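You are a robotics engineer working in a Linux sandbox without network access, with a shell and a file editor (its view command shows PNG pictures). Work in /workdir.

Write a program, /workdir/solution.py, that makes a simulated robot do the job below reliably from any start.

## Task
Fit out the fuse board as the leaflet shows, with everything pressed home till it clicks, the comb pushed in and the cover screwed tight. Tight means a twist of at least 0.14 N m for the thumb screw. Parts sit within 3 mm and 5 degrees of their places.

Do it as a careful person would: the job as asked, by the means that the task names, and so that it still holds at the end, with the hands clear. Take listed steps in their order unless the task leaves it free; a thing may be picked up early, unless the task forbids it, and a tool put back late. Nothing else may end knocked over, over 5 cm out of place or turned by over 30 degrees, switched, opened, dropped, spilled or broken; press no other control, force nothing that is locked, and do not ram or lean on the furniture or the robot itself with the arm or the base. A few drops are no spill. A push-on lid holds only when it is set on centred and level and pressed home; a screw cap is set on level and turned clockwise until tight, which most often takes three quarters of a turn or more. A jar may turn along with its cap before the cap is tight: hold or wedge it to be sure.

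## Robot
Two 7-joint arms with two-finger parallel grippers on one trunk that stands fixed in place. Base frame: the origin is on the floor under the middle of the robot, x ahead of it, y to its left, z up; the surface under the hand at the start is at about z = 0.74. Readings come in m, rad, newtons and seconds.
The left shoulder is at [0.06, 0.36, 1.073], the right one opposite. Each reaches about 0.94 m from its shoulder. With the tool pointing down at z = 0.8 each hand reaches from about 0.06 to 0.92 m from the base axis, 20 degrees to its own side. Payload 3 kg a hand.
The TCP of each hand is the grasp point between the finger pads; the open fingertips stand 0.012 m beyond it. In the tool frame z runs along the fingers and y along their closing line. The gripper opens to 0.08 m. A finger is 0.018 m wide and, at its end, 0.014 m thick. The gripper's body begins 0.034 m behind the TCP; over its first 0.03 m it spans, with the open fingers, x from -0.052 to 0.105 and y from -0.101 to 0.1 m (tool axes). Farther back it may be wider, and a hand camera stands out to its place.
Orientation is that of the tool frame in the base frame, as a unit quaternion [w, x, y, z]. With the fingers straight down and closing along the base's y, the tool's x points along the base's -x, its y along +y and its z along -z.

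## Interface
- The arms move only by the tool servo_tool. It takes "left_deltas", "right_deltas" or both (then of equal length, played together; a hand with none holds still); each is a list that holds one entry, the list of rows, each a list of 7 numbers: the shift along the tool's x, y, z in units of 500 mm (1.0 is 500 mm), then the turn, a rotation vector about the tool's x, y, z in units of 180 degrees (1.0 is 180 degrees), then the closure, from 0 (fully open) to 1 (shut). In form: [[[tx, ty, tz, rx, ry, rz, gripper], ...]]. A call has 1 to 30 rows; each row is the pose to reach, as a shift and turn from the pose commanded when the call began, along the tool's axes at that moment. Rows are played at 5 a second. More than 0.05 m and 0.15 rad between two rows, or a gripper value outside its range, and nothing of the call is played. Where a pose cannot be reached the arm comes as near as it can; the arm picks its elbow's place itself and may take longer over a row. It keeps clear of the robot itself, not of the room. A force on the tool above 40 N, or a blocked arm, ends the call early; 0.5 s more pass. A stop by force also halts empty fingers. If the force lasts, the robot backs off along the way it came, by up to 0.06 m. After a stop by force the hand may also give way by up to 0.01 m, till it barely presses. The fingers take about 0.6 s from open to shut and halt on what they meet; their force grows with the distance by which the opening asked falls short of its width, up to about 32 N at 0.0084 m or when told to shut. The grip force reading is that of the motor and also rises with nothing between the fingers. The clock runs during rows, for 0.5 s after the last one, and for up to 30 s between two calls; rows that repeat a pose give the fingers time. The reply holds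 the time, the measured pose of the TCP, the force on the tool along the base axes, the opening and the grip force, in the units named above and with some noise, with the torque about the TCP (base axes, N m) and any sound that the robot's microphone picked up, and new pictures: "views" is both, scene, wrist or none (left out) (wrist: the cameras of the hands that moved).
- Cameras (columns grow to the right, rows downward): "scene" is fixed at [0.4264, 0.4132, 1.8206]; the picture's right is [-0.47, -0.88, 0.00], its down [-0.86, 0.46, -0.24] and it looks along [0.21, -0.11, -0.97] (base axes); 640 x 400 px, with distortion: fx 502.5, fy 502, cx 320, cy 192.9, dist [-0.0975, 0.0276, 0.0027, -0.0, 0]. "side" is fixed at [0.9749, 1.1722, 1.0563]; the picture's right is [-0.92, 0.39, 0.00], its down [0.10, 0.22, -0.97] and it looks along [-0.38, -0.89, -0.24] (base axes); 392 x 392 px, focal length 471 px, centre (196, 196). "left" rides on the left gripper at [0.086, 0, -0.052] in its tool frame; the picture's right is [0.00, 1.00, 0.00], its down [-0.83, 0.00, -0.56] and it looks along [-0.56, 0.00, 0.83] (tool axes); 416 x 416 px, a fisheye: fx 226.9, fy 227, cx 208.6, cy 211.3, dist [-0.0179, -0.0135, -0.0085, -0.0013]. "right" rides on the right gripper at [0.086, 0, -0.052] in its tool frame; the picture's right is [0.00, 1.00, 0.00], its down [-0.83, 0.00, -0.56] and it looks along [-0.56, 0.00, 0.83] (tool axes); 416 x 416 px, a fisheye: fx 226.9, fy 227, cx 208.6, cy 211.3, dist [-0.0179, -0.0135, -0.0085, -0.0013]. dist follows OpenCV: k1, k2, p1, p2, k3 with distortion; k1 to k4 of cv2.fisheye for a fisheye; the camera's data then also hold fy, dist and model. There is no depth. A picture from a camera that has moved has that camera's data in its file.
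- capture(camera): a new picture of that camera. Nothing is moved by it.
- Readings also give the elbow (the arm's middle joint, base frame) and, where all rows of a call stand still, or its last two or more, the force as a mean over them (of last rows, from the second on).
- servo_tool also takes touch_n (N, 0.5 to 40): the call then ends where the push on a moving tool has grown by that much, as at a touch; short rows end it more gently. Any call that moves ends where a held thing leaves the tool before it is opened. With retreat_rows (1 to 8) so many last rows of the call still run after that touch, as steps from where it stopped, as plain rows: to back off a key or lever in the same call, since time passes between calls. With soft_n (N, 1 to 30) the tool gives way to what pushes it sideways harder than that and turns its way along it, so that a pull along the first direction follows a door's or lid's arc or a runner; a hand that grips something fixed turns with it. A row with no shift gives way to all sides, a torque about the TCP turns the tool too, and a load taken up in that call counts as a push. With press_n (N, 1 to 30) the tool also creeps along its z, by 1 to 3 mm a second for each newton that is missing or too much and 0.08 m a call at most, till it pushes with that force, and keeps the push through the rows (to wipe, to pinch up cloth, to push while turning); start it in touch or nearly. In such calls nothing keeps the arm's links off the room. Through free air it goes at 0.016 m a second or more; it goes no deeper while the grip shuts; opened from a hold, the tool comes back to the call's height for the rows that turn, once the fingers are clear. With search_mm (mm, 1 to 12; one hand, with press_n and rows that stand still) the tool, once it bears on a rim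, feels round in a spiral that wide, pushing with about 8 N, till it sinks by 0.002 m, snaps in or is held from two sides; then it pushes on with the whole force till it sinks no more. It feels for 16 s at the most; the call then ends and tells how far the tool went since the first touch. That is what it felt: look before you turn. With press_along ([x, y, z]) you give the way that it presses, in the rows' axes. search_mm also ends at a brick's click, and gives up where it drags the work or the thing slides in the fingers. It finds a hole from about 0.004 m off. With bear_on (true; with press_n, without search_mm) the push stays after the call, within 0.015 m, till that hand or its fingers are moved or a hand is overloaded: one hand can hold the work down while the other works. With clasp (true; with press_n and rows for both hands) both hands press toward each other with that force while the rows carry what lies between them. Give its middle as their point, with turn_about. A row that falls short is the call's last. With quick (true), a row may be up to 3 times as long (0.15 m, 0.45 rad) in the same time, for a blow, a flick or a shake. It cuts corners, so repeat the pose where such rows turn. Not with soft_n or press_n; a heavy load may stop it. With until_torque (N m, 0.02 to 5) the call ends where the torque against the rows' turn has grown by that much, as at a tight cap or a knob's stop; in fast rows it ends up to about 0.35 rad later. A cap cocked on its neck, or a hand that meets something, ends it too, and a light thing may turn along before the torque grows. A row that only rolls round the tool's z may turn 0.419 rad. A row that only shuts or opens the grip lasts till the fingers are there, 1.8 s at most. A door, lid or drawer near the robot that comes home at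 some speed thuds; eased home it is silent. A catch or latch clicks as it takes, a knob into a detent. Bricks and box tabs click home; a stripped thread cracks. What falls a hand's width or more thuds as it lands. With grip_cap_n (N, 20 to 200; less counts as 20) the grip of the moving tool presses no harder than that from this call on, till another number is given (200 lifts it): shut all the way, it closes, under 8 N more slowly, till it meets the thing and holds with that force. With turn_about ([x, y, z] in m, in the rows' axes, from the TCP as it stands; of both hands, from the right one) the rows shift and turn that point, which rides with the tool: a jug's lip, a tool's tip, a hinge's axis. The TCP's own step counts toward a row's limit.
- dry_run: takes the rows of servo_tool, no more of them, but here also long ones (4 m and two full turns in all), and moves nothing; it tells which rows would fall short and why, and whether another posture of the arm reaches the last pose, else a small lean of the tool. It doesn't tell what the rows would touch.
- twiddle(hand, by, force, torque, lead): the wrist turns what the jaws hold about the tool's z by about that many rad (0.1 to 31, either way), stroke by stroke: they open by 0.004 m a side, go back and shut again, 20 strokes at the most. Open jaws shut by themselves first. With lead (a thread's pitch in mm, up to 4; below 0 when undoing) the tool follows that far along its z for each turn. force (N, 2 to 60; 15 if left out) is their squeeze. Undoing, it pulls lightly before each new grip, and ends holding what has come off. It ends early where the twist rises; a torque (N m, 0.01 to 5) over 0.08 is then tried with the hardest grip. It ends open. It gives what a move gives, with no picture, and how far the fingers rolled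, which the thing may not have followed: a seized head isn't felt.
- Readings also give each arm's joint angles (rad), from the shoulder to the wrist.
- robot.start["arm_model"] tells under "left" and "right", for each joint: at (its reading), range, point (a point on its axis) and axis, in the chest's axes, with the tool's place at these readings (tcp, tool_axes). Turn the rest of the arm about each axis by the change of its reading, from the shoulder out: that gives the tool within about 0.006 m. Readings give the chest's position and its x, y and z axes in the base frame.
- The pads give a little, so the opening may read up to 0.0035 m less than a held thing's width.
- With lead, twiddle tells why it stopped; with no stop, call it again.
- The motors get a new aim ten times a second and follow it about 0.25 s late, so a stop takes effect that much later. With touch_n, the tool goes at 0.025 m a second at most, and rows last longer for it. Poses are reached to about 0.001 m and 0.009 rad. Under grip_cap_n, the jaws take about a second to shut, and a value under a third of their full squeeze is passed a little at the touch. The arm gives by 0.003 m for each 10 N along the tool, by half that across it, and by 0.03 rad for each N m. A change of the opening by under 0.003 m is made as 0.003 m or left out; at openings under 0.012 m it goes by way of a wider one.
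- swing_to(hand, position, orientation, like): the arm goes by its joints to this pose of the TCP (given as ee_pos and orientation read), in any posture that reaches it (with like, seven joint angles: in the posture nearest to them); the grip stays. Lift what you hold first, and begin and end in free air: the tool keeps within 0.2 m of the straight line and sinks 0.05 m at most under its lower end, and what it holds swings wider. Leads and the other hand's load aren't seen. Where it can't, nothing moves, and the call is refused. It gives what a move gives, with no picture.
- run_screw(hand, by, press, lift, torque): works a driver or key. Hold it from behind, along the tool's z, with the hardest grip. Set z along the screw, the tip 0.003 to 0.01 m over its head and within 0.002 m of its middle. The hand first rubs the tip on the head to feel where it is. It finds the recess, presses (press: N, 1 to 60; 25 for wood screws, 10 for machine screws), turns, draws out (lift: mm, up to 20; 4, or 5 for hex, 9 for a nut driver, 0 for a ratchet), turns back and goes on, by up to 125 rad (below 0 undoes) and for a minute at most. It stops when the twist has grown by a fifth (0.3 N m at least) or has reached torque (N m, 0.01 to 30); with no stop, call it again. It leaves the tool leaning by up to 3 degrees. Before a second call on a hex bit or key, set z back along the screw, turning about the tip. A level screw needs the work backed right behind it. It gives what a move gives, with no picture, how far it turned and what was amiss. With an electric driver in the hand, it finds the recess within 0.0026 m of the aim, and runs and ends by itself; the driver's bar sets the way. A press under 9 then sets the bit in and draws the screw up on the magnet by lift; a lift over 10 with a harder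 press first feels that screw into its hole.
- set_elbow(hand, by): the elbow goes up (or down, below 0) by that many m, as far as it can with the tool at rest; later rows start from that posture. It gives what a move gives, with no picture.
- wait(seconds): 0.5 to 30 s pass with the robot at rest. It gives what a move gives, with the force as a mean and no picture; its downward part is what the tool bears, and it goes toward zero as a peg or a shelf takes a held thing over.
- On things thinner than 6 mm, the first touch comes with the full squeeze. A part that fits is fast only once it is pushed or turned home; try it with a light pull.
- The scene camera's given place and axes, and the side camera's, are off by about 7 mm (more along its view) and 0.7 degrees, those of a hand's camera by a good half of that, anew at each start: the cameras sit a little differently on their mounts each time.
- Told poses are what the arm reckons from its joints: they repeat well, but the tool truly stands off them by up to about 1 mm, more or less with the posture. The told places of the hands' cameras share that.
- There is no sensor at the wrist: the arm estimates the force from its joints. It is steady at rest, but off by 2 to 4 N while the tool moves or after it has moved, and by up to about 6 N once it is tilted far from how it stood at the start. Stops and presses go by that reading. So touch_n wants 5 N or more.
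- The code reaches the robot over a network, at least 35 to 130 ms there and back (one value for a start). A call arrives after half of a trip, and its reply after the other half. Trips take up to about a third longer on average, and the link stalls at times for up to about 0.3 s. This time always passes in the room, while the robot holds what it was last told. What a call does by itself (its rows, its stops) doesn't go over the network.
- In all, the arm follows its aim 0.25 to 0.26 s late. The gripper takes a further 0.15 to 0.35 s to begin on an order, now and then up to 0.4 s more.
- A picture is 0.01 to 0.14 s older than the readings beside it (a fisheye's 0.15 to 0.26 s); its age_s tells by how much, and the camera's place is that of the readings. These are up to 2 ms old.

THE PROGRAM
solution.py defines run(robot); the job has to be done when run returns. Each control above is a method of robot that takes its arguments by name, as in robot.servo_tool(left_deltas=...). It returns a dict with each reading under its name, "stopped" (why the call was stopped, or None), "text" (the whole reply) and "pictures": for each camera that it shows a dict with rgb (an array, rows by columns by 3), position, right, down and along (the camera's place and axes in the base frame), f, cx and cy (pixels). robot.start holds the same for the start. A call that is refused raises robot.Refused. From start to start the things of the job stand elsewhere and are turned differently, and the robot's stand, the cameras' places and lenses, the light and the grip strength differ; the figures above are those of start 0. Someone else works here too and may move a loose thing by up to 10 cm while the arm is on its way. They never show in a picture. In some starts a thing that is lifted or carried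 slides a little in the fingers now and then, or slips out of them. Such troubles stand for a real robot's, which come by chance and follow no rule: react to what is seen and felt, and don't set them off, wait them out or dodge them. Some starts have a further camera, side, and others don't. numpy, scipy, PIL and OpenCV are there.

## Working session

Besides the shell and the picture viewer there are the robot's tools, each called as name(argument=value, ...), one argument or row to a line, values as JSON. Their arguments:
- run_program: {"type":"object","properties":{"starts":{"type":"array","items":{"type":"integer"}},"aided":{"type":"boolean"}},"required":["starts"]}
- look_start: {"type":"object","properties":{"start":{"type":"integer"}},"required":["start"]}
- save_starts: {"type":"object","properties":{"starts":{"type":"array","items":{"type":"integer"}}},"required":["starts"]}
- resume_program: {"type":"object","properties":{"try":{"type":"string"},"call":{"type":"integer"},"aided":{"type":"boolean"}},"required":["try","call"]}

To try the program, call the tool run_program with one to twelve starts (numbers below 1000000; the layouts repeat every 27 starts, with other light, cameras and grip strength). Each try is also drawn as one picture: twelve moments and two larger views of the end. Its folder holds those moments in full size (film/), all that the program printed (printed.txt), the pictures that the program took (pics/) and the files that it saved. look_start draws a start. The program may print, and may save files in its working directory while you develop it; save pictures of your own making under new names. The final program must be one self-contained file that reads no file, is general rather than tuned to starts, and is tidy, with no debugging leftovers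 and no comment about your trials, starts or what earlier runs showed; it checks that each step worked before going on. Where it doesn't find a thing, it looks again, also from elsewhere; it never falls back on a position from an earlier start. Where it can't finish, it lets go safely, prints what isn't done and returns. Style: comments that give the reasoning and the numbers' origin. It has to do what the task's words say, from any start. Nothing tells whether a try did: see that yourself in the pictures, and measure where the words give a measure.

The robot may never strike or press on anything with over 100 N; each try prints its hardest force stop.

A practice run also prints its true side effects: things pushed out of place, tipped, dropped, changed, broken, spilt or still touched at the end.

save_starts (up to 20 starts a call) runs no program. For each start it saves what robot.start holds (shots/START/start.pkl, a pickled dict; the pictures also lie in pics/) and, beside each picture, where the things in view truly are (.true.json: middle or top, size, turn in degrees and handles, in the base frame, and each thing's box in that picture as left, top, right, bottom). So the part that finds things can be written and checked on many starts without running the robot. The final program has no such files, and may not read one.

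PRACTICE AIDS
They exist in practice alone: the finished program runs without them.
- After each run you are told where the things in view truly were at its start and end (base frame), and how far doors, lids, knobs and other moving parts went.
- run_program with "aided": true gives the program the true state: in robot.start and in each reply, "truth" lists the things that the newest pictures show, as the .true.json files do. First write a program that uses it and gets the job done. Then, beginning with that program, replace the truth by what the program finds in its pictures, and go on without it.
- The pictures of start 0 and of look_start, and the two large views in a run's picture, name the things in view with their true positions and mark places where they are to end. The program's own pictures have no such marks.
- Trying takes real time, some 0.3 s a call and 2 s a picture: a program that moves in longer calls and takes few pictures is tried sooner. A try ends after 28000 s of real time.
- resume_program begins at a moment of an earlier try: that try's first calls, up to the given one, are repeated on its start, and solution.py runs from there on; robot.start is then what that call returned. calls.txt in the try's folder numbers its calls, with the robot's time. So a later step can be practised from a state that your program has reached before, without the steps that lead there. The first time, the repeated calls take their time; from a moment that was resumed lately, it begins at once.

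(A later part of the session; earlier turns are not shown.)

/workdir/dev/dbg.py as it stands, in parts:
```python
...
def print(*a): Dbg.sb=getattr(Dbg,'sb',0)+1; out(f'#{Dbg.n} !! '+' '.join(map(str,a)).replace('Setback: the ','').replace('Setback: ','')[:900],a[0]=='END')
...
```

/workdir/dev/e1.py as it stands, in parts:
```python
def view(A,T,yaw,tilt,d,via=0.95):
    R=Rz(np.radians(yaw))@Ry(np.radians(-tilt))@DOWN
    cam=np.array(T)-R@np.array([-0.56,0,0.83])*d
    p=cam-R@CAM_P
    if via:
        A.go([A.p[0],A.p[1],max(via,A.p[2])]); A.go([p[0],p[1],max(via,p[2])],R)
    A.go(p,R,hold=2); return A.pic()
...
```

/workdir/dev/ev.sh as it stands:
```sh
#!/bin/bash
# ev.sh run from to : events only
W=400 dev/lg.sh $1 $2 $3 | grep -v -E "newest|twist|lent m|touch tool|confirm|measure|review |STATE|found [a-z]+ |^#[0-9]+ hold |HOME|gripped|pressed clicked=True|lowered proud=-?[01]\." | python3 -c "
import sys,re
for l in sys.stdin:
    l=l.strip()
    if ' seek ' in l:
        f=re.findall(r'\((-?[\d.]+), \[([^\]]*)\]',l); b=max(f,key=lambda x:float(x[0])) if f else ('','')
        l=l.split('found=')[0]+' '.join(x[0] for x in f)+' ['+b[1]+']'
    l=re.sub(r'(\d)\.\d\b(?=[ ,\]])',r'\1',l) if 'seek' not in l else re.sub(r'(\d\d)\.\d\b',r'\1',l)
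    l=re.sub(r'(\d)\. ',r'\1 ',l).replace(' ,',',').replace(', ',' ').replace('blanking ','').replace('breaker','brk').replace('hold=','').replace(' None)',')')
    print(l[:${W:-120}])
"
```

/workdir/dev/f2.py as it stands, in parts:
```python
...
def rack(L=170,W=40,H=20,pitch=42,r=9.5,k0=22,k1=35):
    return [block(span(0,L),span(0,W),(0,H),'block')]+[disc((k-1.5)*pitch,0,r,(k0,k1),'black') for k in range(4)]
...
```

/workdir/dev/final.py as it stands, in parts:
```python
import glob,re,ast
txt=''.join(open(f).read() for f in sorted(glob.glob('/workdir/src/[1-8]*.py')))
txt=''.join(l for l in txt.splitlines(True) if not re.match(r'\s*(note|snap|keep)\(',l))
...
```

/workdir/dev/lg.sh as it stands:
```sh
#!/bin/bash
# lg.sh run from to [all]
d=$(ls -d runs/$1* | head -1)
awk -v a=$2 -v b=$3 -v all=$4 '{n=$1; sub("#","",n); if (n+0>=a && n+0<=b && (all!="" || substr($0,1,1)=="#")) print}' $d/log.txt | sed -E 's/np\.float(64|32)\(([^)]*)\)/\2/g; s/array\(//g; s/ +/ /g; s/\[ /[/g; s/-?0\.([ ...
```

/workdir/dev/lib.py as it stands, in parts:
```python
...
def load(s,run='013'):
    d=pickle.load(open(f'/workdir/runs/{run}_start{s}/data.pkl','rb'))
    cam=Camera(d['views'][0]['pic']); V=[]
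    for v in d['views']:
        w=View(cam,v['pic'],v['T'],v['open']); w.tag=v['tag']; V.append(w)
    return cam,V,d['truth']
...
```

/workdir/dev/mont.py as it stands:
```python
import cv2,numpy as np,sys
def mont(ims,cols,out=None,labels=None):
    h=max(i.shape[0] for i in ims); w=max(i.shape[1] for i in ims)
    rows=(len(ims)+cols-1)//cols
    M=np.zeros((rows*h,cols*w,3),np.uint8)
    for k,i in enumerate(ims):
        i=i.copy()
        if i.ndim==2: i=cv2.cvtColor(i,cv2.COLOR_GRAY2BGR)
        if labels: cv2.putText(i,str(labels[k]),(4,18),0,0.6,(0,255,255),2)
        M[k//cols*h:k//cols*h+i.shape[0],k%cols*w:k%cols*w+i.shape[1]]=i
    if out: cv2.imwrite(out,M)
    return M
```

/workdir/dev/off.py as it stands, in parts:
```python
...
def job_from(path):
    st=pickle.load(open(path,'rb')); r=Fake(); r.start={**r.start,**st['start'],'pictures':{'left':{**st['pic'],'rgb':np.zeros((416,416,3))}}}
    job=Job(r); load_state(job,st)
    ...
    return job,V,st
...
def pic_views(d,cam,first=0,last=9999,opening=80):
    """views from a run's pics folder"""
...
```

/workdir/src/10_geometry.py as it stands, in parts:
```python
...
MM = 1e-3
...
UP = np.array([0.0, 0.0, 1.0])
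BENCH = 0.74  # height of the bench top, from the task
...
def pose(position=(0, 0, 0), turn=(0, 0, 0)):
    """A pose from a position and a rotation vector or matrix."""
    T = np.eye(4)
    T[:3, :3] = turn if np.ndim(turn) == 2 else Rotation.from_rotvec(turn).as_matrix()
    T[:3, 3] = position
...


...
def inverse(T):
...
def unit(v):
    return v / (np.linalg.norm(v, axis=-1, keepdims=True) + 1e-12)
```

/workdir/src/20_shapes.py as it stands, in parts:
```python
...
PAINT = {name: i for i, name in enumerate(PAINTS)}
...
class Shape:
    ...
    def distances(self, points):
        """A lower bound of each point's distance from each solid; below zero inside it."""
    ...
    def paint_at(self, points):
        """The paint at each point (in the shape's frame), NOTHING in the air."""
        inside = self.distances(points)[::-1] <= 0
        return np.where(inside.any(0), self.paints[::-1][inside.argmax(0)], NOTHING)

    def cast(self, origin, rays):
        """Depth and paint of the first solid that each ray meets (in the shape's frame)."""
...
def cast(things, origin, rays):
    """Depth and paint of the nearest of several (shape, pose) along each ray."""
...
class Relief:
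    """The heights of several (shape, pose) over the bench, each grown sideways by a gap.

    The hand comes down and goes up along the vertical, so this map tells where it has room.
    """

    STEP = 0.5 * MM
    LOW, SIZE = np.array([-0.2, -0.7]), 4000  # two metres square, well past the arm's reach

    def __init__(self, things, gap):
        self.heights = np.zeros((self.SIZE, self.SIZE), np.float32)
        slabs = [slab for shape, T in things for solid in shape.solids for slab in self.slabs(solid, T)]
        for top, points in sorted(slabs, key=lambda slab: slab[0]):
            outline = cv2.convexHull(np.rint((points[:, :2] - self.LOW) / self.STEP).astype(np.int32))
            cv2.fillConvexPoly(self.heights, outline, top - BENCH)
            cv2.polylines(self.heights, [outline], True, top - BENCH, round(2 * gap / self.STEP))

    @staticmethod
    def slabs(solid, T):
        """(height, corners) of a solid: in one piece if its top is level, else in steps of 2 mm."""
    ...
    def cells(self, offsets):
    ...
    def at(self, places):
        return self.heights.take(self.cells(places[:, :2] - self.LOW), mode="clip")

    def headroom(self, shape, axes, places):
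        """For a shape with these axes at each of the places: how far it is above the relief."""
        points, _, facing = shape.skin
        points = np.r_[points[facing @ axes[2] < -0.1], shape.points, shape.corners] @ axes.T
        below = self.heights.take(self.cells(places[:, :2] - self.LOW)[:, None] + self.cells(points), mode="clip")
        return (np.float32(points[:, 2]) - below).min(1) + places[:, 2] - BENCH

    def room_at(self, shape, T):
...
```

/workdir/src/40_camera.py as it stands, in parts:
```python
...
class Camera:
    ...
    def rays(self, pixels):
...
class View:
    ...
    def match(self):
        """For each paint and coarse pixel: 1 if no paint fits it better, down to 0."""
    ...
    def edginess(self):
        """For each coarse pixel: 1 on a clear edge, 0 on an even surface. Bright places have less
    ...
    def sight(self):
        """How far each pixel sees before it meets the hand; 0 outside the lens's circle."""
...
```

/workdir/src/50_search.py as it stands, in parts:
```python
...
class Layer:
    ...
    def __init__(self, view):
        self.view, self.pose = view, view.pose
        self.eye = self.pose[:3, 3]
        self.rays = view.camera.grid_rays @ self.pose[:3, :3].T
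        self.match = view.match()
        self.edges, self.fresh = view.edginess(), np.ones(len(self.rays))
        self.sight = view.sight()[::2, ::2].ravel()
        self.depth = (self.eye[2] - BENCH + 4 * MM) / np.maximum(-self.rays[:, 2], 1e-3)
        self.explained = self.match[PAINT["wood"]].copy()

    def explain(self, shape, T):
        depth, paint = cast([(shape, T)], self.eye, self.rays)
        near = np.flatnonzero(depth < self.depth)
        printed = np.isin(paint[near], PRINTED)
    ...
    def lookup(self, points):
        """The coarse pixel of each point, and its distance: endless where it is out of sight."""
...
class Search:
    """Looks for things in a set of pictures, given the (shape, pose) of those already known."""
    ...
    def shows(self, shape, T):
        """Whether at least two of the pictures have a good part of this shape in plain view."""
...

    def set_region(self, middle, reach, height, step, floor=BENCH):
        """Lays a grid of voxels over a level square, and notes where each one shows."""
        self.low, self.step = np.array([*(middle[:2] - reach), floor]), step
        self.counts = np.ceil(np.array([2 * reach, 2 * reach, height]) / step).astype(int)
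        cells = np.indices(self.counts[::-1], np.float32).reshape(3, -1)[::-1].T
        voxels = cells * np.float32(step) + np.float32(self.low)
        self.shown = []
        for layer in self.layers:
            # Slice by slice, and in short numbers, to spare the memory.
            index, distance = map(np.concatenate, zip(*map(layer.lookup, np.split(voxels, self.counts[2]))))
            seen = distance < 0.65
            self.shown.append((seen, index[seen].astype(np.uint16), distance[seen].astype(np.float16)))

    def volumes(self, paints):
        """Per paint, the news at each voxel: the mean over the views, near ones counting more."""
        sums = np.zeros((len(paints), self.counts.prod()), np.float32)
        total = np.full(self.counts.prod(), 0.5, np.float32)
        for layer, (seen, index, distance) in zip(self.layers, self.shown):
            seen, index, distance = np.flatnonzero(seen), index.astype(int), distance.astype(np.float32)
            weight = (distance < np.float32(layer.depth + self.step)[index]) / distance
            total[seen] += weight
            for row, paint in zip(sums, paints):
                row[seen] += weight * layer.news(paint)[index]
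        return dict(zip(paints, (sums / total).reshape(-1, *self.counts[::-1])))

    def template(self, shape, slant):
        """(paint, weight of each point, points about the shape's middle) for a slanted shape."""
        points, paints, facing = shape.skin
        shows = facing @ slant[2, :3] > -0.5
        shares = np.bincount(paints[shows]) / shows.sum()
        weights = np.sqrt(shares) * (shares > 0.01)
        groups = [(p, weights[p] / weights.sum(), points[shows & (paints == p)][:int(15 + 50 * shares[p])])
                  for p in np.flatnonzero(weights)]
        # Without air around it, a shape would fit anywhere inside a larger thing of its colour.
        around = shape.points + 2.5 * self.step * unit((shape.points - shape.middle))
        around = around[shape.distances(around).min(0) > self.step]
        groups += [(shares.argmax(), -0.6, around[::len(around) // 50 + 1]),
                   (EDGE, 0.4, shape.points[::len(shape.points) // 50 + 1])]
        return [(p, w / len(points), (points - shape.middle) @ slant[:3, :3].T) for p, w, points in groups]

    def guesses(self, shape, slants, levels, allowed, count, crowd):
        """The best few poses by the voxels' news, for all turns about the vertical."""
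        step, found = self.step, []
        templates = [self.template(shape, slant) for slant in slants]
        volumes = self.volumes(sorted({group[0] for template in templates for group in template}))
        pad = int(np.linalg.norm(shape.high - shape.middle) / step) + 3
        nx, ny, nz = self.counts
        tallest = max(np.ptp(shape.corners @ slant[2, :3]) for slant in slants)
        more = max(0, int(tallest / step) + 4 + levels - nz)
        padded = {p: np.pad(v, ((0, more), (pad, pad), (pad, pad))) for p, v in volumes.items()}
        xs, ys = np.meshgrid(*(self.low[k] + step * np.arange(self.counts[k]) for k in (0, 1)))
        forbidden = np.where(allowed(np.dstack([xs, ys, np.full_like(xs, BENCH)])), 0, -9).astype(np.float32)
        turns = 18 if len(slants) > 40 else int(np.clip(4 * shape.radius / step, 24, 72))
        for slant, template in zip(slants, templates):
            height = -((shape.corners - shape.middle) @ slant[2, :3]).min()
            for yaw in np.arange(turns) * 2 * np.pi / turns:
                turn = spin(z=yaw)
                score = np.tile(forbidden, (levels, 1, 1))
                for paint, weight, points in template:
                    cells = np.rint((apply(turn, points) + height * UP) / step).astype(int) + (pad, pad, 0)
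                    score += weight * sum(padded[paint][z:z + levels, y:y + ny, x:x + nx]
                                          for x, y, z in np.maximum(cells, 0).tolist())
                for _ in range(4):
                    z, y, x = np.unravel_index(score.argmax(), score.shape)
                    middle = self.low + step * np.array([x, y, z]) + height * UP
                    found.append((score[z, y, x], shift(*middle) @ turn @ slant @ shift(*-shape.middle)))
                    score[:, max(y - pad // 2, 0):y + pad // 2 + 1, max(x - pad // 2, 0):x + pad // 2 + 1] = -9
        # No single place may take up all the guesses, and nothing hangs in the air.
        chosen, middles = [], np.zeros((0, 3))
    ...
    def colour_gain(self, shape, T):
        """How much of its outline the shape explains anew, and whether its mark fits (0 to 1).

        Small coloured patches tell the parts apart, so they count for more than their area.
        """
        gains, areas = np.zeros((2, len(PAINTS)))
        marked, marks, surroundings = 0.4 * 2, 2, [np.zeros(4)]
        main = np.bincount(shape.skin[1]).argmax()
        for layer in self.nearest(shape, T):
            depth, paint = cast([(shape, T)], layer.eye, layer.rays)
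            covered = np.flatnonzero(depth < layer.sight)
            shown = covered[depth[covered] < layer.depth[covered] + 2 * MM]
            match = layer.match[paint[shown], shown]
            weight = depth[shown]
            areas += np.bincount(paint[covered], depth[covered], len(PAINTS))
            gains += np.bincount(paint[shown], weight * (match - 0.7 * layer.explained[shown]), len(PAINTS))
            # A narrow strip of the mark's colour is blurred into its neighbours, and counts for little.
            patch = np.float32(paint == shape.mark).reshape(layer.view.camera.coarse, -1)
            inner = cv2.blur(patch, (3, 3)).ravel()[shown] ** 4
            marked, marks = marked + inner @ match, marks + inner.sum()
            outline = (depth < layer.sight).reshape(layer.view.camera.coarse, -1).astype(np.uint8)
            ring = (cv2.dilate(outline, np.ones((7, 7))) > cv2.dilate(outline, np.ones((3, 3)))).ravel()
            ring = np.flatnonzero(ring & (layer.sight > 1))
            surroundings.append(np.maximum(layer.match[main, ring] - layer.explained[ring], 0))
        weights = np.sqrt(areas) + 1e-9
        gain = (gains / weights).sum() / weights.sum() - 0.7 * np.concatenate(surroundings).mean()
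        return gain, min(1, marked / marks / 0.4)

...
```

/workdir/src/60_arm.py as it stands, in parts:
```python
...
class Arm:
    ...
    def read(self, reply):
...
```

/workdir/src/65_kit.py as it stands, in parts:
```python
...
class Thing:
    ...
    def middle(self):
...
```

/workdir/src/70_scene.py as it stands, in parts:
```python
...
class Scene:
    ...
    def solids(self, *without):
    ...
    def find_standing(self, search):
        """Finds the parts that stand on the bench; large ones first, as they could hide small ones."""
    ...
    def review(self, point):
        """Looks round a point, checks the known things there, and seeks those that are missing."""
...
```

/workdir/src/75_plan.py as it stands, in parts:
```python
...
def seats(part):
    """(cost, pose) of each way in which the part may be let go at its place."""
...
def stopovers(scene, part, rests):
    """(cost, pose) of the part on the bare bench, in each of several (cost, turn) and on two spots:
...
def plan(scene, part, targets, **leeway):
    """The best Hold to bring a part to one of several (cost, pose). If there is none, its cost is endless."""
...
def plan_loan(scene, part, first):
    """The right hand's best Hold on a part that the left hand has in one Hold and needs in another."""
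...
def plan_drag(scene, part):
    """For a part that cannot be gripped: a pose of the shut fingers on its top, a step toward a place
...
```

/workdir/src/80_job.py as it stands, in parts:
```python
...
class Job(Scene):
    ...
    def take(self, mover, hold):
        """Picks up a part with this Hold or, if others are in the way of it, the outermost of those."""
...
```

```bash
cd /workdir && cp -r src /tmp/src_before_mem && grep -n "\.rays\|\.heights\|\.SIZE\|\.shown\|\.volumes\|\.match\b\|\.match\[" src/*.py | cut -c1-170 && cat > /tmp/t2.py <<'E'
def S(f,a,b):
    p='/workdir/src/'+f; t=open(p).read(); assert t.count(a)==1,(f,a[:50],t.count(a)); open(p,'w').write(t.replace(a,b))
S('20_shapes.py','''    STEP = 0.5 * MM
    LOW, SIZE = np.array([-0.2, -0.7]), 4000  # two metres square, well past the arm's reach

    def __init__(self, things, gap):
        self.heights = np.zeros((self.SIZE, self.SIZE), np.float32)
''','''    STEP, UNIT = 0.5 * MM, 0.01 * MM  # of the cells, and of their heights: short numbers spare the memory
    LOW, SIZE = np.array([-0.2, -0.6]), 3300  # 1.65 m square, past the reach of the left arm

    def __init__(self, things, gap):
        self.heights = np.zeros((self.SIZE, self.SIZE), np.uint16)
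''')
S('20_shapes.py','''            cv2.fillConvexPoly(self.heights, outline, top - BENCH)
            cv2.polylines(self.heights, [outline], True, top - BENCH, round(2 * gap / self.STEP))
''','''            height = (top - BENCH) / self.UNIT
            cv2.fillConvexPoly(self.heights, outline, height)
            cv2.polylines(self.heights, [outline], True, height, round(2 * gap / self.STEP))
''')
S('20_shapes.py','''        return self.heights.take(self.cells(places[:, :2] - self.LOW), mode="clip")
''','''        return self.heights.take(self.cells(places[:, :2] - self.LOW), mode="clip") * self.UNIT
''')
S('20_shapes.py','''        below = self.heights.take(self.cells(places[:, :2] - self.LOW)[:, None] + self.cells(points), mode="clip")
        return (np.float32(points[:, 2]) - below).min(1) + places[:, 2] - BENCH
''','''        offsets, lows = self.cells(points), np.float32(points[:, 2] / self.UNIT)
        batches = np.array_split(self.cells(places[:, :2] - self.LOW), len(places) // 64 + 1)
        room = [(lows - self.heights.take(cells[:, None] + offsets, mode="clip")).min(1) for cells in batches]
        return np.concatenate(room) * self.UNIT + places[:, 2] - BENCH
''')
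S('50_search.py','''        self.rays = view.camera.grid_rays @ self.pose[:3, :3].T
        self.match = view.match()
        self.edges, self.fresh = view.edginess(), np.ones(len(self.rays))
        self.sight = view.sight()[::2, ::2].ravel()
        self.depth = (self.eye[2] - BENCH + 4 * MM) / np.maximum(-self.rays[:, 2], 1e-3)
        self.explained = self.match[PAINT["wood"]].copy()

    def explain(self, shape, T):
        depth, paint = cast([(shape, T)], self.eye, self.rays)
''','''        self.match, self.edges = np.float16(view.match()), view.edginess()
        self.fresh = np.ones_like(self.edges)
        self.sight = view.sight()[::2, ::2].ravel()
        fall = np.maximum(-view.camera.grid_rays @ self.pose[2, :3], 1e-3)
        self.depth = np.float32((self.eye[2] - BENCH + 4 * MM) / fall)
        self.explained = np.float32(self.match[PAINT["wood"]])

    def render(self, shape, T):
        """The depth and the paint that a shape would show at each coarse pixel."""
        return cast([(shape, inverse(self.pose) @ T)], np.zeros(3), self.view.camera.grid_rays)

    def explain(self, shape, T):
        depth, paint = self.render(shape, T)
''')
S('50_search.py','depth, paint = cast([(shape, T)], layer.eye, layer.rays)','depth, paint = layer.render(shape, T)')
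p='/workdir/src/50_search.py'; t=open(p).read(); i=t.index('    def set_region'); j=t.index('    def template')
open(p,'w').write(t[:i]+'''    def set_region(self, middle, reach, height, step, floor=BENCH):
        """Lays a grid of voxels over a level square, and notes the pixel at which each one shows."""
        self.low, self.step = np.array([*(middle[:2] - reach), floor]), step
        across, up = (step * np.arange(np.ceil(length / step)) for length in (2 * reach, height))
        self.floor = np.float32(self.low + np.dstack(np.meshgrid(across, across, 0)))
        self.shown = [[np.uint16(layer.lookup(self.floor + np.float32(z * UP))[0]) for z in up] for layer in self.layers]

    def volumes(self, paints, levels, pad):
        """Per paint, the news at each voxel: the mean over the views within 0.65 m, near ones counting more.
        The grid is cut to so many levels, and gets an empty border."""
        sums = np.zeros((len(paints), levels, *np.add(self.floor.shape[:2], 2 * pad)), np.float32)
        inner = sums[..., pad:-pad, pad:-pad]
        total = np.full(inner.shape[1:], 0.5, np.float32)
        for layer, shown in zip(self.layers, self.shown):
            news = np.float32([layer.news(paint) for paint in paints])
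            farthest = np.minimum(layer.depth + self.step, layer.sight).clip(0, 0.65)
            aside = np.square(self.floor[..., :2] - np.float32(layer.eye[:2])).sum(-1)
            for z, index in enumerate(shown[:levels]):
                distance = np.sqrt(aside + np.float32(self.low[2] + z * self.step - layer.eye[2]) ** 2)
                weight = (distance < farthest.take(index)) / distance
                total[z] += weight
                inner[:, z] += weight * news.take(index, 1)
        inner /= total
        return dict(zip(paints, sums))

'''+t[j:])
S('50_search.py','''        volumes = self.volumes(sorted({group[0] for template in templates for group in template}))
        pad = int(np.linalg.norm(shape.high - shape.middle) / step) + 3
        nx, ny, nz = self.counts
        tallest = max(np.ptp(shape.corners @ slant[2, :3]) for slant in slants)
        more = max(0, int(tallest / step) + 4 + levels - nz)
        padded = {p: np.pad(v, ((0, more), (pad, pad), (pad, pad))) for p, v in volumes.items()}
        xs, ys = np.meshgrid(*(self.low[k] + step * np.arange(self.counts[k]) for k in (0, 1)))
        forbidden = np.where(allowed(np.dstack([xs, ys, np.full_like(xs, BENCH)])), 0, -9).astype(np.float32)
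''','''        paints = sorted({group[0] for template in templates for group in template})
        tallest = max(np.ptp(shape.corners @ slant[2, :3]) for slant in slants)
        side, pad = len(self.floor), int(shape.radius / step) + 3
        volumes = self.volumes(paints, int(tallest / step) + 4 + levels, pad)
        forbidden = np.float32(np.where(allowed(self.floor), 0, -9))
''')
S('50_search.py','sum(padded[paint][z:z + levels, y:y + ny, x:x + nx]','sum(volumes[paint][z:z + levels, y:y + side, x:x + side]')
E
python /tmp/t2.py; OMP_NUM_THREADS=1 OPENBLAS_NUM_THREADS=1 python /tmp/mem.py /tmp/p1.pkl; python -c "
import pickle,numpy as np
a,b=(pickle.load(open(f'/tmp/p{k}.pkl','rb')) for k in (0,1))
print([round(float(abs(x-y).max()),5) if x is not None and y is not None else (x is None,y is None) for x,y in zip(a,b)])"
```

```text
src/20_shapes.py:198:        self.heights = np.zeros((self.SIZE, self.SIZE), np.float32)
src/20_shapes.py:202:            cv2.fillConvexPoly(self.heights, outline, top - BENCH)
src/20_shapes.py:203:            cv2.polylines(self.heights, [outline], True, top - BENCH, round(2 * gap / self.STEP))
src/20_shapes.py:218:        return np.rint(offsets[:, :2] / self.STEP).astype(np.int32) @ (1, self.SIZE)
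src/20_shapes.py:221:        return self.heights.take(self.cells(places[:, :2] - self.LOW), mode="clip")
src/20_shapes.py:227:        below = self.heights.take(self.cells(places[:, :2] - self.LOW)[:, None] + self.cells(points), mode="clip")
src/40_camera.py:29:        self.grid_rays = self.rays(self.grid)
src/40_camera.py:124:        rays = view.camera.rays(pixels[keep] + across * np.array([0, -0.7, 0.7])[:, None, None])
src/50_search.py:42:        self.rays = view.camera.grid_rays @ self.pose[:3, :3].T
src/50_search.py:43:        self.match = view.match()
src/50_search.py:44:        self.edges, self.fresh = view.edginess(), np.ones(len(self.rays))
src/50_search.py:46:        self.depth = (self.eye[2] - BENCH + 4 * MM) / np.maximum(-self.rays[:, 2], 1e-3)
src/50_search.py:47:        self.explained = self.match[PAINT["wood"]].copy()
src/50_search.py:50:        depth, paint = cast([(shape, T)], self.eye, self.rays)
src/50_search.py:53:        self.depth[near], self.explained[near] = depth[near], np.maximum(self.match[paint[near], near], printed)
src/50_search.py:71:        return self.edges * self.fresh if paint == EDGE else self.match[paint] - 0.7 * self.explained
src/50_search.py:80:        size = self.SIZE, self.SIZE
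src/50_search.py:81:        self.low = box[:2, 3] - self.STEP * self.SIZE / 2
src/50_search.py:90:            wood += shows * layer.match[PAINT["wood"], index]
src/50_search.py:91:            bright_wood += shows * layer.match[PAINT["wood"], index] * bright.clip(0, 1)
src/50_search.py:153:        self.shown = []
src/50_search.py:158:            self.shown.append((seen, index[seen].astype(np.uint16), distance[seen].astype(np.float16)))
src/50_search.py:164:        for layer, (seen, index, distance) in zip(self.layers, self.shown):
src/50_search.py:191:        volumes = self.volumes(sorted({group[0] for template in templates for group in template}))
src/50_search.py:235:            depth, paint = cast([(shape, T)], layer.eye, layer.rays)
src/50_search.py:238:            match = layer.match[paint[shown], shown]
src/50_search.py:249:            surroundings.append(np.maximum(layer.match[main, ring] - layer.explained[ring], 0))
src/75_plan.py:110:    bench, shape, size = scene.bench, part.shape, (scene.bench.SIZE,) * 2
start                        now 10 anon 3 peak 10
imports                      now 81 anon 40 peak 81
job                          now 88 anon 44 peak 93
13
views                        now 115 anon 69 peak 115
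box                          now 161 anon 112 peak 161
search                       now 174 anon 125 peak 181
bench                        now 174 anon 125 peak 174
standing                     now 242 anon 193 peak 242
16.14748764038086
freed                        now 242 anon 193 peak 242
plan                         now 203 anon 153 peak 269
4.093012256082195 0.9165098667144775
review                       now 226 anon 176 peak 296
12.251335620880127 [('thumb screw 2', array([495.3, 314. , 771.8, 164.4, -72.8,  -0.1])), ('thumb screw 3', array([820.6, 656. , 746. ,   0. ,   0. , 111.3])), ('thumb screw 4', array([855. , 680.1, 746. ,   0. ,   0. , 111.9]))]
review cover                 now 226 anon 176 peak 226
8.903419017791748 [('cover', array([ 740.4,  356.2,  782.9,  -20.3,   -2.3, -131.4]))]
[1.83958, 0.0, 0.0, 0.0, 0.0, 0.0, 0.0, 0.0, 0.0, 0.0, 0.0, 0.0, 0.0, 0.0, 0.0, 0.0, 0.0, 0.0, 0.0, 0.0]
```

```bash
cd /workdir && cat > /tmp/mem2.py <<'E'
import tracemalloc,functools
exec(open('/workdir/dev/off.py').read())
import builtins
peaks={}; stack=[]
def wrapf(name,f):
    @functools.wraps(f)
    def g(*a,**k):
        cur,pk=tracemalloc.get_traced_memory()
        if stack: stack[-1]=max(stack[-1],pk)
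        tracemalloc.reset_peak(); stack.append(0)
        try: return f(*a,**k)
        finally:
            pk=max(stack.pop(),tracemalloc.get_traced_memory()[1])
            if stack: stack[-1]=max(stack[-1],pk)
            o=peaks.get(name,(0,0)); peaks[name]=(max(o[0],(pk-cur)>>20),max(o[1],pk>>20))
    return g
for C in (Search,Layer,Relief,View,Shape,Bench,Room):
    for n,f in list(vars(C).items()):
        if type(f).__name__=='function': setattr(C,n,wrapf(C.__name__+'.'+n,f))
for n in 'plan stopovers fit gaps beside plan_loan final_ways plan_drag grip_room reach_cost'.split(): globals()[n]=wrapf(n,globals()[n])
def show(tag):
    builtins.print(tag,'now',tracemalloc.get_traced_memory()[0]>>20,{k:v for k,v in peaks.items() if v[0]>7}); peaks.clear()
tracemalloc.start()
job,V,st=job_from('runs/042_start45/state_1.pkl')
V=pic_views('runs/042_start45',job.camera,1,39)
job.parts=job.parts[3:6]+job.parts[13:14]
for p in job.parts: p.pose=None
job.rack.pose=None
s=Search(V,job.solids()); job.find_standing(s); show('standing'); del s,V
job,V,st=job_from('runs/042_start45/state_1.pkl')
p=job.parts[1]; h=plan(job,p,seats(p)+stopovers(job,p,p.rests)); show('plan')
plan_loan(job,p,h); show('loan'); plan_drag(job,p); show('drag')
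p=job.parts[13]; h=plan(job,p,stopovers(job,p,p.rests)); show('plan cover')
job,V,st=job_from('runs/041_start13/review_0454.pkl')
job.look_round=lambda p:V; job.review(st['point']); show('review')
E
OMP_NUM_THREADS=1 OPENBLAS_NUM_THREADS=1 python /tmp/mem2.py
```

```text
standing now 114 {'View.match': (16, 89), 'Layer.__init__': (16, 89), 'Search.__init__': (56, 89), 'Search.set_region': (42, 118), 'Search.volumes': (39, 154), 'Search.guesses': (40, 154), 'Search.find': (40, 154)}
plan now 10 {'Relief.__init__': (20, 133), 'stopovers': (21, 29), 'Room.__init__': (62, 133), 'plan': (131, 139)}
loan now 10 {'Shape.distances': (17, 73), 'gaps': (20, 30), 'beside': (20, 30), 'Relief.__init__': (20, 73), 'Room.__init__': (62, 73), 'final_ways': (66, 76), 'plan_loan': (66, 76)}
drag now 11 {'Relief.__init__': (20, 73), 'grip_room': (22, 74), 'plan_drag': (63, 74)}
plan cover now 11 {'Relief.__init__': (20, 136), 'stopovers': (21, 32), 'Room.__init__': (62, 136), 'plan': (126, 137)}
review now 25 {'Shape.distances': (77, 100), 'Shape.paint_at': (77, 100), 'Shape.__init__': (79, 100), 'View.match': (16, 50), 'Layer.__init__': (16, 50), 'Layer.render': (8, 45), 'Layer.explain': (8, 45), 'Search.explain': (8, 45), 'Search.__init__': (23, 50), 'Search.colour_gain': (8, 38), 'Search.merit': (8, 38), 'Search.relocate': (8, 38), 'Search.volumes': (11, 45), 'Search.guesses': (29, 64), 'Search.find': (29, 64), 'Search.gap': (8, 41), 'Relief.__init__': (20, 64)}
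```

```bash
cd /workdir && cat > /tmp/t3.py <<'E'
def S(f,a,b):
    p='/workdir/src/'+f; t=open(p).read(); assert t.count(a)==1,(f,a[:50],t.count(a)); open(p,'w').write(t.replace(a,b))
S('20_shapes.py','''        inside = self.distances(points)[::-1] <= 0
''','''        inside = np.hstack([self.distances(batch)[::-1] <= 0 for batch in batches(points, 1000)])
''')
S('20_shapes.py','''        batches = np.array_split(self.cells(places[:, :2] - self.LOW), len(places) // 64 + 1)
        room = [(lows - self.heights.take(cells[:, None] + offsets, mode="clip")).min(1) for cells in batches]
''','''        room = [(lows - self.heights.take(cells[:, None] + offsets, mode="clip")).min(1)
                for cells in batches(self.cells(places[:, :2] - self.LOW), 64)]
''')
S('10_geometry.py','''    return v / (np.linalg.norm(v, axis=-1, keepdims=True) + 1e-12)
''','''    return v / (np.linalg.norm(v, axis=-1, keepdims=True) + 1e-12)


def batches(rows, size):
    """Long arrays are worked on in pieces, to spare the memory."""
    return np.array_split(rows, len(rows) // size + 1)
''')
S('50_search.py','''        self.shown = [[np.uint16(layer.lookup(self.floor + np.float32(z * UP))[0]) for z in up] for layer in self.layers]
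''','''        self.shown = [[np.uint16(layer.lookup(self.floor + np.float32(z * UP))[0]) for z in up]
                      for layer in self.layers]
''')
E
python /tmp/t3.py; OMP_NUM_THREADS=1 OPENBLAS_NUM_THREADS=1 python /tmp/mem.py /tmp/p1.pkl; python /tmp/mem.py /tmp/p1.pkl | tail -8;  python dev/final.py; python dev/lint.py
```

```text
start                        now 11 anon 3 peak 11
imports                      now 82 anon 40 peak 82
job                          now 86 anon 43 peak 88
13
views                        now 115 anon 69 peak 115
box                          now 154 anon 105 peak 160
search                       now 181 anon 132 peak 181
bench                        now 181 anon 132 peak 181
standing                     now 243 anon 194 peak 243
14.793460130691528
freed                        now 217 anon 168 peak 242
plan                         now 178 anon 128 peak 254
4.093012256082195 0.874631404876709
review                       now 178 anon 128 peak 178
10.811290264129639 [('thumb screw 2', array([495.3, 314. , 771.8, 164.4, -72.8,  -0.1])), ('thumb screw 3', array([820.6, 656. , 746. ,   0. ,   0. , 111.3])), ('thumb screw 4', array([855. , 680.1, 746. ,   0. ,   0. , 111.9]))]
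review cover                 now 178 anon 128 peak 178
7.612203598022461 [('cover', array([ 740.4,  356.2,  782.9,  -20.3,   -2.3, -131.4]))]
16.82913589477539
freed                        now 217 anon 168 peak 243
plan                         now 178 anon 128 peak 254
4.093012256082195 0.938713550567627
review                       now 190 anon 140 peak 190
12.835307359695435 [('thumb screw 2', array([495.3, 314. , 771.8, 164.4, -72.8,  -0.1])), ('thumb screw 3', array([820.6, 656. , 746. ,   0. ,   0. , 111.3])), ('thumb screw 4', array([855. , 680.1, 746. ,   0. ,   0. , 111.9]))]
review cover                 now 190 anon 140 peak 190
9.287445783615112 [('cover', array([ 740.4,  356.2,  782.9,  -20.3,   -2.3, -131.4]))]
2679 lines; longest 120
unused def run 2674
undefined set()
```

```bash
cd /workdir && for s in 43 44 47 49 51 52 53 54; do echo "== $s"; grep " !! " runs/042_start$s/log.txt | cut -c1-130; done; echo; W=130 dev/ev.sh 042_start45 0 900 | awk '/!!/{f=1} f' | head -150
```

```text
== 43
#72 !! part has slipped out of the fingers
#484 !! box is not where it was
#518 !! END [] real 2591 setbacks 2
== 44
#196 !! blue breaker 6 has slid in the fingers
#216 !! part has slipped out of the fingers
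#269 !! grey breaker 8 is not where it was
#386 !! blanking plug 11 has slid in the fingers
#564 !! END [] real 2708 setbacks 4
== 47
#47 !! part has slipped out of the fingers
#64 !! part has slipped out of the fingers
#111 !! neutral bar did not go in
#282 !! part has slipped out of the fingers
#340 !! grey breaker 8 has slid in the fingers
#623 !! END [] real 2876 setbacks 5
== 49
#46 !! part has slipped out of the fingers
#309 !! green breaker 10 has slid in the fingers
#487 !! thumb screw 2 did not go in
#497 !! thumb screw 2 did not go in
#505 !! thumb screw 2 has slid in the fingers
#618 !! END [] real 2953 setbacks 5
== 51
#46 !! part has slipped out of the fingers
#555 !! END [] real 2797 setbacks 1
== 52
#143 !! main switch has slid in the fingers
#182 !! part has slipped out of the fingers
#259 !! grey breaker 8 did not go in
#269 !! grey breaker 8 did not go in
#273 !! grey breaker 8 has slid in the fingers
#331 !! part has slipped out of the fingers
#390 !! part has slipped out of the fingers
#617 !! END [] real 3020 setbacks 7
== 53
#48 !! part has slipped out of the fingers
#139 !! part has slipped out of the fingers
#207 !! main switch has slid in the fingers
#230 !! residual current switch has slid in the fingers
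#322 !! part has slipped out of the fingers
#441 !! part has slipped out of the fingers
#616 !! END [] real 2781 setbacks 6
== 54
#478 !! stopped in row 2 (left hand): the force on the tool passed its limit at 40 N (the readings are from after the stop); the c
#526 !! END [] real 2719 setbacks 1

#141 !! part has slipped out of the fingers
#150 seek main switch 0.91 [409 129 866 -122 40 89]
#151 plan main switch (10 [-10 0 63 0 72 0 ]) 59 0)
#154 !! main switch is not where it was
#160 seek main switch 0.86 [601 -31 821 47 -172 -18]
#161 plan main switch (9 [0 0 19 9 9 -89]) 49 0)
#164 !! main switch is not where it was
#172 seek main switch 0.95 [455 160 884 116 11 -82]
#173 plan main switch (11 [-10 39 24 -55 86 -86]) 63 0)
#175 !! main switch is not where it was
#182 seek main switch 1.12 [624 -64 750 -15 32 47]
#182 plan main switch (9 [-24 0 63 166 0 68 ]) 59 0)
#182 drag main switch tool=[617 -47 821 162 76 0 ] step=[-34 -3 0 ] room=4.0
#193 seek main switch 0.9 [427 134 869 -124 38 92]
#194 plan main switch (10 [-10 0 63 0 72 0 ]) 59 0)
#197 !! main switch is not where it was
#203 seek main switch 0.91 [616 -42 815 77 -162 0.0]
#203 plan main switch (9 [0 0 27 0 0 90 ]) 49 0)
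#205 !! main switch is not where it was
#213 seek main switch 0.9 [416 165 861 -27 -104 -16]
#213 plan main switch (10 [10 0 63 0 -73 0 ]) 59 0)
#215 !! main switch is not where it was
#222 seek main switch 0.82 [617 -35 815 -112 130 10]
#222 plan main switch (9 [0 0 19 0 -0 90 ]) 49 0)
#222 drag main switch tool=[613 -45 826 162 76 0 ] step=[-33 10 0 ] room=4.0
#233 seek main switch 1.15 [621 -54 752 -54 -20 -130]
#233 plan main switch (12 [24 0 63 0 -102 0 ]) 59 0)
#241 loan (1 [0 24 27 35 -35 84]) 49)
#246 !! row 1 steps farther than a row can; nothing moved
#249 loan (1 [0 24 27 35 -35 84]) 49)
#253 !! row 1 steps farther than a row can; nothing moved
#256 loan (1 [0 24 27 35 -35 84]) 49)
#260 !! row 1 steps farther than a row can; nothing moved
#268 set down main switch at=[646 409 758 35 -85 35]
#270 plan main switch (9 [0 0 61 127 0 -127]) 59 0)
#278 loan (2 [0 24 7 35 -35 84]) 49)
#288 take back (0 [0 0 65 180 0 0 ]) 59)
#313 plan residual current switch (0 [0 0 65 180 0 0 ]) 59 0)
#331 plan yellow brk 5 (1 [3 0 65 180 0 0 ]) 59 0)
#339 !! part has slipped out of the fingers
#347 seek yellow brk 5 1.51 [524 48 740 0.0 -0.0 -137]
#347 plan yellow brk 5 (1 [3 0 65 180 0 0 ]) 59 0)
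#365 plan blue brk 6 (1 [3 0 65 180 0 0 ]) 59 0)
#383 plan grey brk 7 (1 [3 0 65 180 0 0 ]) 59 0)
#401 plan grey brk 8 (1 [3 0 65 180 0 0 ]) 59 0)
#441 seek red brk 9 1.51 [443 104 740 0.0 -0.0 -134]
#441 plan red brk 9 (1 [3 0 65 180 0 0 ]) 59 0)
#450 !! part has slipped out of the fingers
#457 seek red brk 9 1.05 [677 197 749 -3.4 7.9 -130]
#457 plan red brk 9 (1 [3 0 65 180 0 0]) 59 0)
#475 plan green brk 10 (1 [3 0 65 180 0 0 ]) 59 0)
#483 !! part has slipped out of the fingers
#491 seek green brk 10 1.63 [546 -94 748 -100 -42 -100]
#491 plan green brk 10 (10 [5 0 61 127 0 -127]) 59 0)
#498 loan (1 [0 24 19 35 -35 84]) 31)
#506 take back (1 [3 0 65 180 0 0 ]) 59)
#532 plan comb (4 [0 -6 24 179 0 -15]) 22 10)
#552 pushed at=[-0 27 4 0 -0 -0]
#556 plan cover (1 [118 0 50 127 -127 0 ]) 26 0)
#567 !! cover has slid in the fingers
#580 plan plug 11 (1 [0 0 18. 180 0 0]) 66 0)
#596 pressed clicked=False
#605 fingertips proud=0.08
#607 plan plug 12 (1 [-3 0 23 180 0 0 ]) 58 0)
#620 !! plug 12 has slid in the fingers
#624 !! plug 12 did not go in
#628 !! plug 12 did not go in
#631 !! plug 12 has slid in the fingers
#641 set down plug 12 at=[440 -36 741 0 -0 45 ]
#643 plan plug 12 (1 [3 0 23 0 -180 0 ]) 58 0)
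#663 slide step=[-10 10 0 0 0 0] room=5.72
#674 plan thumb screw 1 (0 [-1 1 28 173 -46 0 ]) 34 0)
#705 knob proud=1.68 turned=41.5
#706 plan thumb screw 2 (0 [-1 1 28 173 -46 0 ]) 34 0)
#737 knob proud=1.57 turned=40.81
#738 plan thumb screw 3 (2 [0 0 31 122 -122 10]) 34 0)
#752 lowered proud=9.27 entry=[0 0 4 0 0 60 ] at=[-0 0 9 0 0 59]
#755 felt proud=-0.43 at=[0 -0 -0 0 0 59]
#772 knob proud=1.17 turned=40.89
#773 plan thumb screw 4 (4 [0 0 31 109 -109 31]) 34 0)
#787 lowered proud=9.36 entry=[0 0 4 0 0 60 ] at=[-0 0 9 0 0 60 ]
#790 felt proud=0.36 at=[0 -0 0 0 0 60 ]
#807 knob proud=1.35 turned=40.81
#809 !! END [] real 3502 setbacks 18
```

```bash
cd /workdir && W=190 dev/lg.sh 042_start45 136 150 all; echo ...; W=190 dev/lg.sh 042_start45 238 252 all; echo ...;  W=190 dev/lg.sh 042_start45 588 606 all
```

```text
 136 servo l t313 touch_n=8 p[622.7 -61.7 830.3] f[1. 0.9 0.4] o58.4 j[0.1 -0.1 1.4] 
#137 measure main switch m1.34 e0.76 [0 -0.1 0 0 0 0 ]
#137 newest m1.29 e0.73 sees=1
 138 servo l t316 touch_n=8 p[621.9 -62. 805.7] f[-1.4 0.2 0.2] o58.4 j[0.1 -0.1 1.4] 
 139 servo l t318 p[621.9 -61.8 805.8] f[-1.6 0.4 0.7] o44.7 j[0.1 -0.1 1.4] 
#139 gripped left opening=44.7 width=44.85 force=[-2.2 1.3 0.9]
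 140 servo l t320 p[622.6 -62. 874.4] f[1.3 1.7 0 ] o11.5 j[0.2 -0.1 1.4] ['row 5 : the held thing left the tool; the commanded pose is now the measured one']
 141 servo l t321 p[622.8 -62.1 874.5] f[1.1 1.9 0.7] o0.0 j[0.2 -0.1 1.4] 
#141 !! part has slipped out of the fingers
 142 servo l t322 p[622.3 -61.8 905.1] f[1.1 -1.3 0.6] o0.0 j[0.2 -0.1 1.4] 
 143 servo l t328 p[601.5 -40.7 905.5] f[0.7 -1. -0.6] o0.0 j[0.5 -0.4 -0.5] 
 144 servo l t332 p[622.8 -63.1 905.9] f[-0.3 1. -0.4] o0.0 j[0.8 -0.6 -2. ] 
 146 servo l t337 p[620.6 -22.3 905.3] f[-1.2 -0.8 0.2] o0.0 j[0.6 -0.4 -0.7] 
 147 servo l t338 p[620.5 -22.2 905.3] f[-1.4 -0.9 0.1] o0.0 j[0.6 -0.4 -0.7] 
 149 servo l t342 p[582.1 -60.9 905.3] f[-0.7 2.3 -0.4] o0.0 j[0.3 -0.2 0.8] 
#150 review residual current switch m1.62
#150 review yellow breaker 5 m1.41
#150 review blue breaker 6 m1.2
#150 review green breaker 10 m1.55
#150 seek main switch found=[(0.91, [409.0, 129.7, 866.4, -122.5, 40.9, 89.5])]
...
#238 measure main switch m1.41 e0.76 [-0.2 -0.1 0.2 0 0 0 ]
#238 newest m1.4 e0.75 sees=1
 239 servo l t822 touch_n=8 p[643.1 -35.6 815.1] f[-0.1 1.2 0.3] o59.4 j[0 -0.8 -1.2] 
 240 servo l t824 p[643. -35.6 815.1] f[0 1.3 0.3] o44.5 j[0 -0.8 -1.2] 
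#240 gripped left opening=44.5 width=44.85 force=[-0.4 1.4 0.1]
 241 servo l t826 p[642.8 -35.2 913.6] f[0.9 1. -2.5] o44.5 j[0 -0.7 -1.3] 
#241 loan hold=(1.1, [0 , 24.5, 27.4, 35.2, -35.2, 84.9]), 49)
 242 servo l t833 p[492.8 42.9 931. ] f[-1.7 -0.6 -2.8] o44.5 j[0.8 1.1 -3.4] 
 243 servo l t834 p[493. 43.2 931.8] f[-2.2 -0.2 -3.3] o44.5 j[0.8 1.1 -3.4] 
#244 hold main switch gain=0.69 e0.65 [-1.3 0.2 0.1 -0.1 1.6 0 ]
 245 servo r t839 p[379.4 -281.7 1049. ] f[-0.7 1.7 -1.8] o48.9 j[0.3 1.3 0.4] 
 246 servo r t840 p[381.7 -263.7 1047.7] f[-1.7 3. 0.2] o48.9 j[0.7 1.6 0.6] ['right hand out of reach, approached as far as the arm can: row 3 (row 3: joint 4 at its end (1 is at the shoul'
#246 !! row 1 steps farther than a row can; nothing moved
 247 servo r t842 p[381.6 -264.4 1069.9] f[0.1 4.2 -3.1] o48.9 j[0.6 1.5 0.6] 
 248 swing r t845 position=[0.35997199999999996, -0.45998799999999995, 1.07] orientation=[6.123233995736766e-17, 0.0, 1.0, 0.0] like=[-0.32194687106547776, -0.7525735178187917, -2.8118223003
 249 set_e l t846 by=0.3 p[492.2 43. 931.7] f[-1.3 0.8 -2.3] o44.5 j[0.8 1.1 -3.4] ['left hand out of reach, approached as far as the arm can: row 1']
#249 loan hold=(1.1, [0 , 24.5, 27.4, 35.2, -35.2, 84.9]), 49)
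 250 servo l t850 p[493.5 43.1 930.8] f[-1.5 -0.2 -2.5] o44.5 j[0.8 1.1 -3.4] 
#251 hold main switch gain=0.7 e0.65 [-1.3 0.2 0.2 -0.2 1.7 0 ]
 252 servo r t855 p[378.5 -281.1 1049.5] f[-0.1 2.5 -1.3] o48.9 j[0.3 1.3 0.5] 
...
 588 servo l t1559 p[766. 519.8 853.6] f[-1. -0.1 -1.1] o50.6 j[-0.2 0.2 0.5] 
 589 servo l t1562 p[648.6 181.5 854.9] f[-0.1 -0.4 -1.5] o50.6 j[-0.2 0.1 1.1] 
#590 hold blanking plug 11 gain=0.48 e0.55 [0.1 0.3 -1.5 -0.1 1.3 0.3]
#590 measure box m0.98 e0.5 [-0.9 0.2 0 0 0 -0.2]
#590 newest m0.98 e0.5 sees=1
 591 servo l t1566 touch_n=8 p[647.8 184.2 825.9] f[-0.7 0.8 -0.9] o50.6 j[-0.2 0.1 1.1] 
#592 hold blanking plug 11 gain=0.34 e0.62 [-0.3 0.2 -0.9 -0.2 0.6 0 ]
#592 measure box m0.89 e0.46 [0.1 0.1 0 0 0 0 ]
#592 newest m0.8 e0.41 sees=1
 593 servo l t1568 touch_n=8 p[649.7 184.7 826. ] f[-0.5 -0.4 -1. ] o50.6 j[-0.2 0.2 1. ] 
 594 servo l t1569 touch_n=6 p[650.1 184.8 818.3] f[-0.7 -1.2 -2.3] o50.6 j[-0.2 0.2 1.1] ['row 2 : TOUCH;']
#594 lowered proud=-0.62 entry=[0 0 1. 0 0 0] at=[0.5 0.5 -0.6 -0.1 0 0 ]
 595 servo l t1572 press_n=30 p[651.1 183.9 817.9] f[-4.3 0.2 24.5] o50.6 j[-0.2 0.2 1.1] 
 596 servo l t1573 p[650.7 184.2 818. ] f[2.4 -2.7 14.4] o50.6 j[-0.2 0.2 1.1] 
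#596 pressed clicked=False
 597 servo l t1575 p[650.7 184.3 818.1] f[-1.4 0.4 -1.9] o56.7 j[-0.2 0.2 1.1] 
 598 servo l t1576 p[647.2 185.9 837.3] f[0.5 0.6 -1.6] o56.7 j[-0.2 0.1 1.1] 
 599 servo l t1577 p[647.1 185.7 847.4] f[1.3 0.1 0.1] o56.7 j[-0.2 0.1 1.1] 
 600 servo l t1582 p[648.7 185.2 847.3] f[-1.1 -0.8 -1. ] o10.5 j[0.2 -0.2 -1. ] 
 601 servo l t1585 p[648.3 184.2 847. ] f[-1.1 -0.2 -0.8] o10.5 j[0.4 -0.3 -1.8] 
#602 measure box m1.41 e0.62 [1.1 0.2 0 0 0 0.4]
#602 newest m1.41 e0.62 sees=1
#602 measure blanking plug 11 m0.85 e0.55 [0 0.1 0 0 0 -2.8]
#602 newest m0.85 e0.55 sees=1
#602 confirm blanking plug 11 offset=[0 0.1 1. 0 0 -2.8]
 603 servo l t1587 touch_n=6 p[649.2 183. 830.2] f[1.8 0.6 0 ] o10.5 j[0.4 -0.4 -1.7] ['row 2 : TOUCH;']
#603 touch tool=[0.2 0.3 -1.3 0.3 0 0.2]
 604 servo l t1590 press_n=30 p[649.3 183.2 828.9] f[-1.7 2.2 24.5] o10.5 j[0.4 -0.4 -1.7] ['heard: snap']
 605 servo l t1591 p[649.3 183.2 829. ] f[6.4 -0.3 14.2] o10.5 j[0.4 -0.4 -1.7] 
#605 fingertips proud=0.08
 606 servo l t1592 p[645.8 184.6 835.4] f[0.6 0.2 0 ] o10.5 j[0.4 -0.3 -1.8] 
#606 HOME blanking plug 11 
#606 STATE 15 real=2240.04
```

```bash
cd /workdir && cat dev/see.py; ls runs/042_start45/fit_01[5-9]* runs/042_start45/fit_02[0-3]* | xargs -n1 basename | tr '\n' ' '; python dev/see.py 042_start45 4 400 150 160 233
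```

```text
import sys,cv2,glob; sys.path.insert(0,'dev')
from mont import mont
# see.py RUN cols size name...
d=glob.glob(f'runs/{sys.argv[1]}*')[0]; cols,size=int(sys.argv[2]),int(sys.argv[3])
fs=[f for n in sys.argv[4:] for f in sorted(glob.glob(f'{d}/fit_{n}*'))]
mont([cv2.resize(cv2.imread(f),(size,size),interpolation=cv2.INTER_AREA) for f in fs],cols,'/tmp/v.png',[f[-12:-4] for f in fs])
fit_0150_036.jpg fit_0150_037.jpg fit_0150_038.jpg fit_0154_039.jpg fit_0160_040.jpg fit_0160_041.jpg fit_0160_042.jpg fit_0164_043.jpg fit_0172_044.jpg fit_0172_045.jpg fit_0172_046.jpg fit_0175_047.jpg fit_0182_048.jpg fit_0182_049.jpg fit_0182_050.jpg fit_0193_051.jpg fit_0193_052.jpg fit_0193_053.jpg fit_0197_054.jpg fit_0203_055.jpg fit_0203_056.jpg fit_0203_057.jpg fit_0205_058.jpg fit_0213_059.jpg fit_0213_060.jpg fit_0213_061.jpg fit_0215_062.jpg fit_0222_063.jpg fit_0222_064.jpg fit_0222_065.jpg fit_0233_066.jpg fit_0233_067.jpg fit_0233_068.jpg fit_0236_069.jpg fit_0238_070.jpg Traceback (most recent call last):
  File "/workdir/dev/see.py", line 6, in <module>
    mont([cv2.resize(cv2.imread(f),(size,size),interpolation=cv2.INTER_AREA) for f in fs],cols,'/tmp/v.png',[f[-12:-4] for f in fs])
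    ~~~~^^^^^^^^^^^^^^^^^^^^^^^^^^^^^^^^^^^^^^^^^^^^^^^^^^^^^^^^^^^^^^^^^^^^^^^^^^^^^^^^^^^^^^^^^^^^^^^^^^^^^^^^^^^^^^^^^^^^^^^^^^^^
  File "/workdir/dev/mont.py", line 3, in mont
    h=max(i.shape[0] for i in ims); w=max(i.shape[1] for i in ims)
ValueError: max() iterable argument is empty
```

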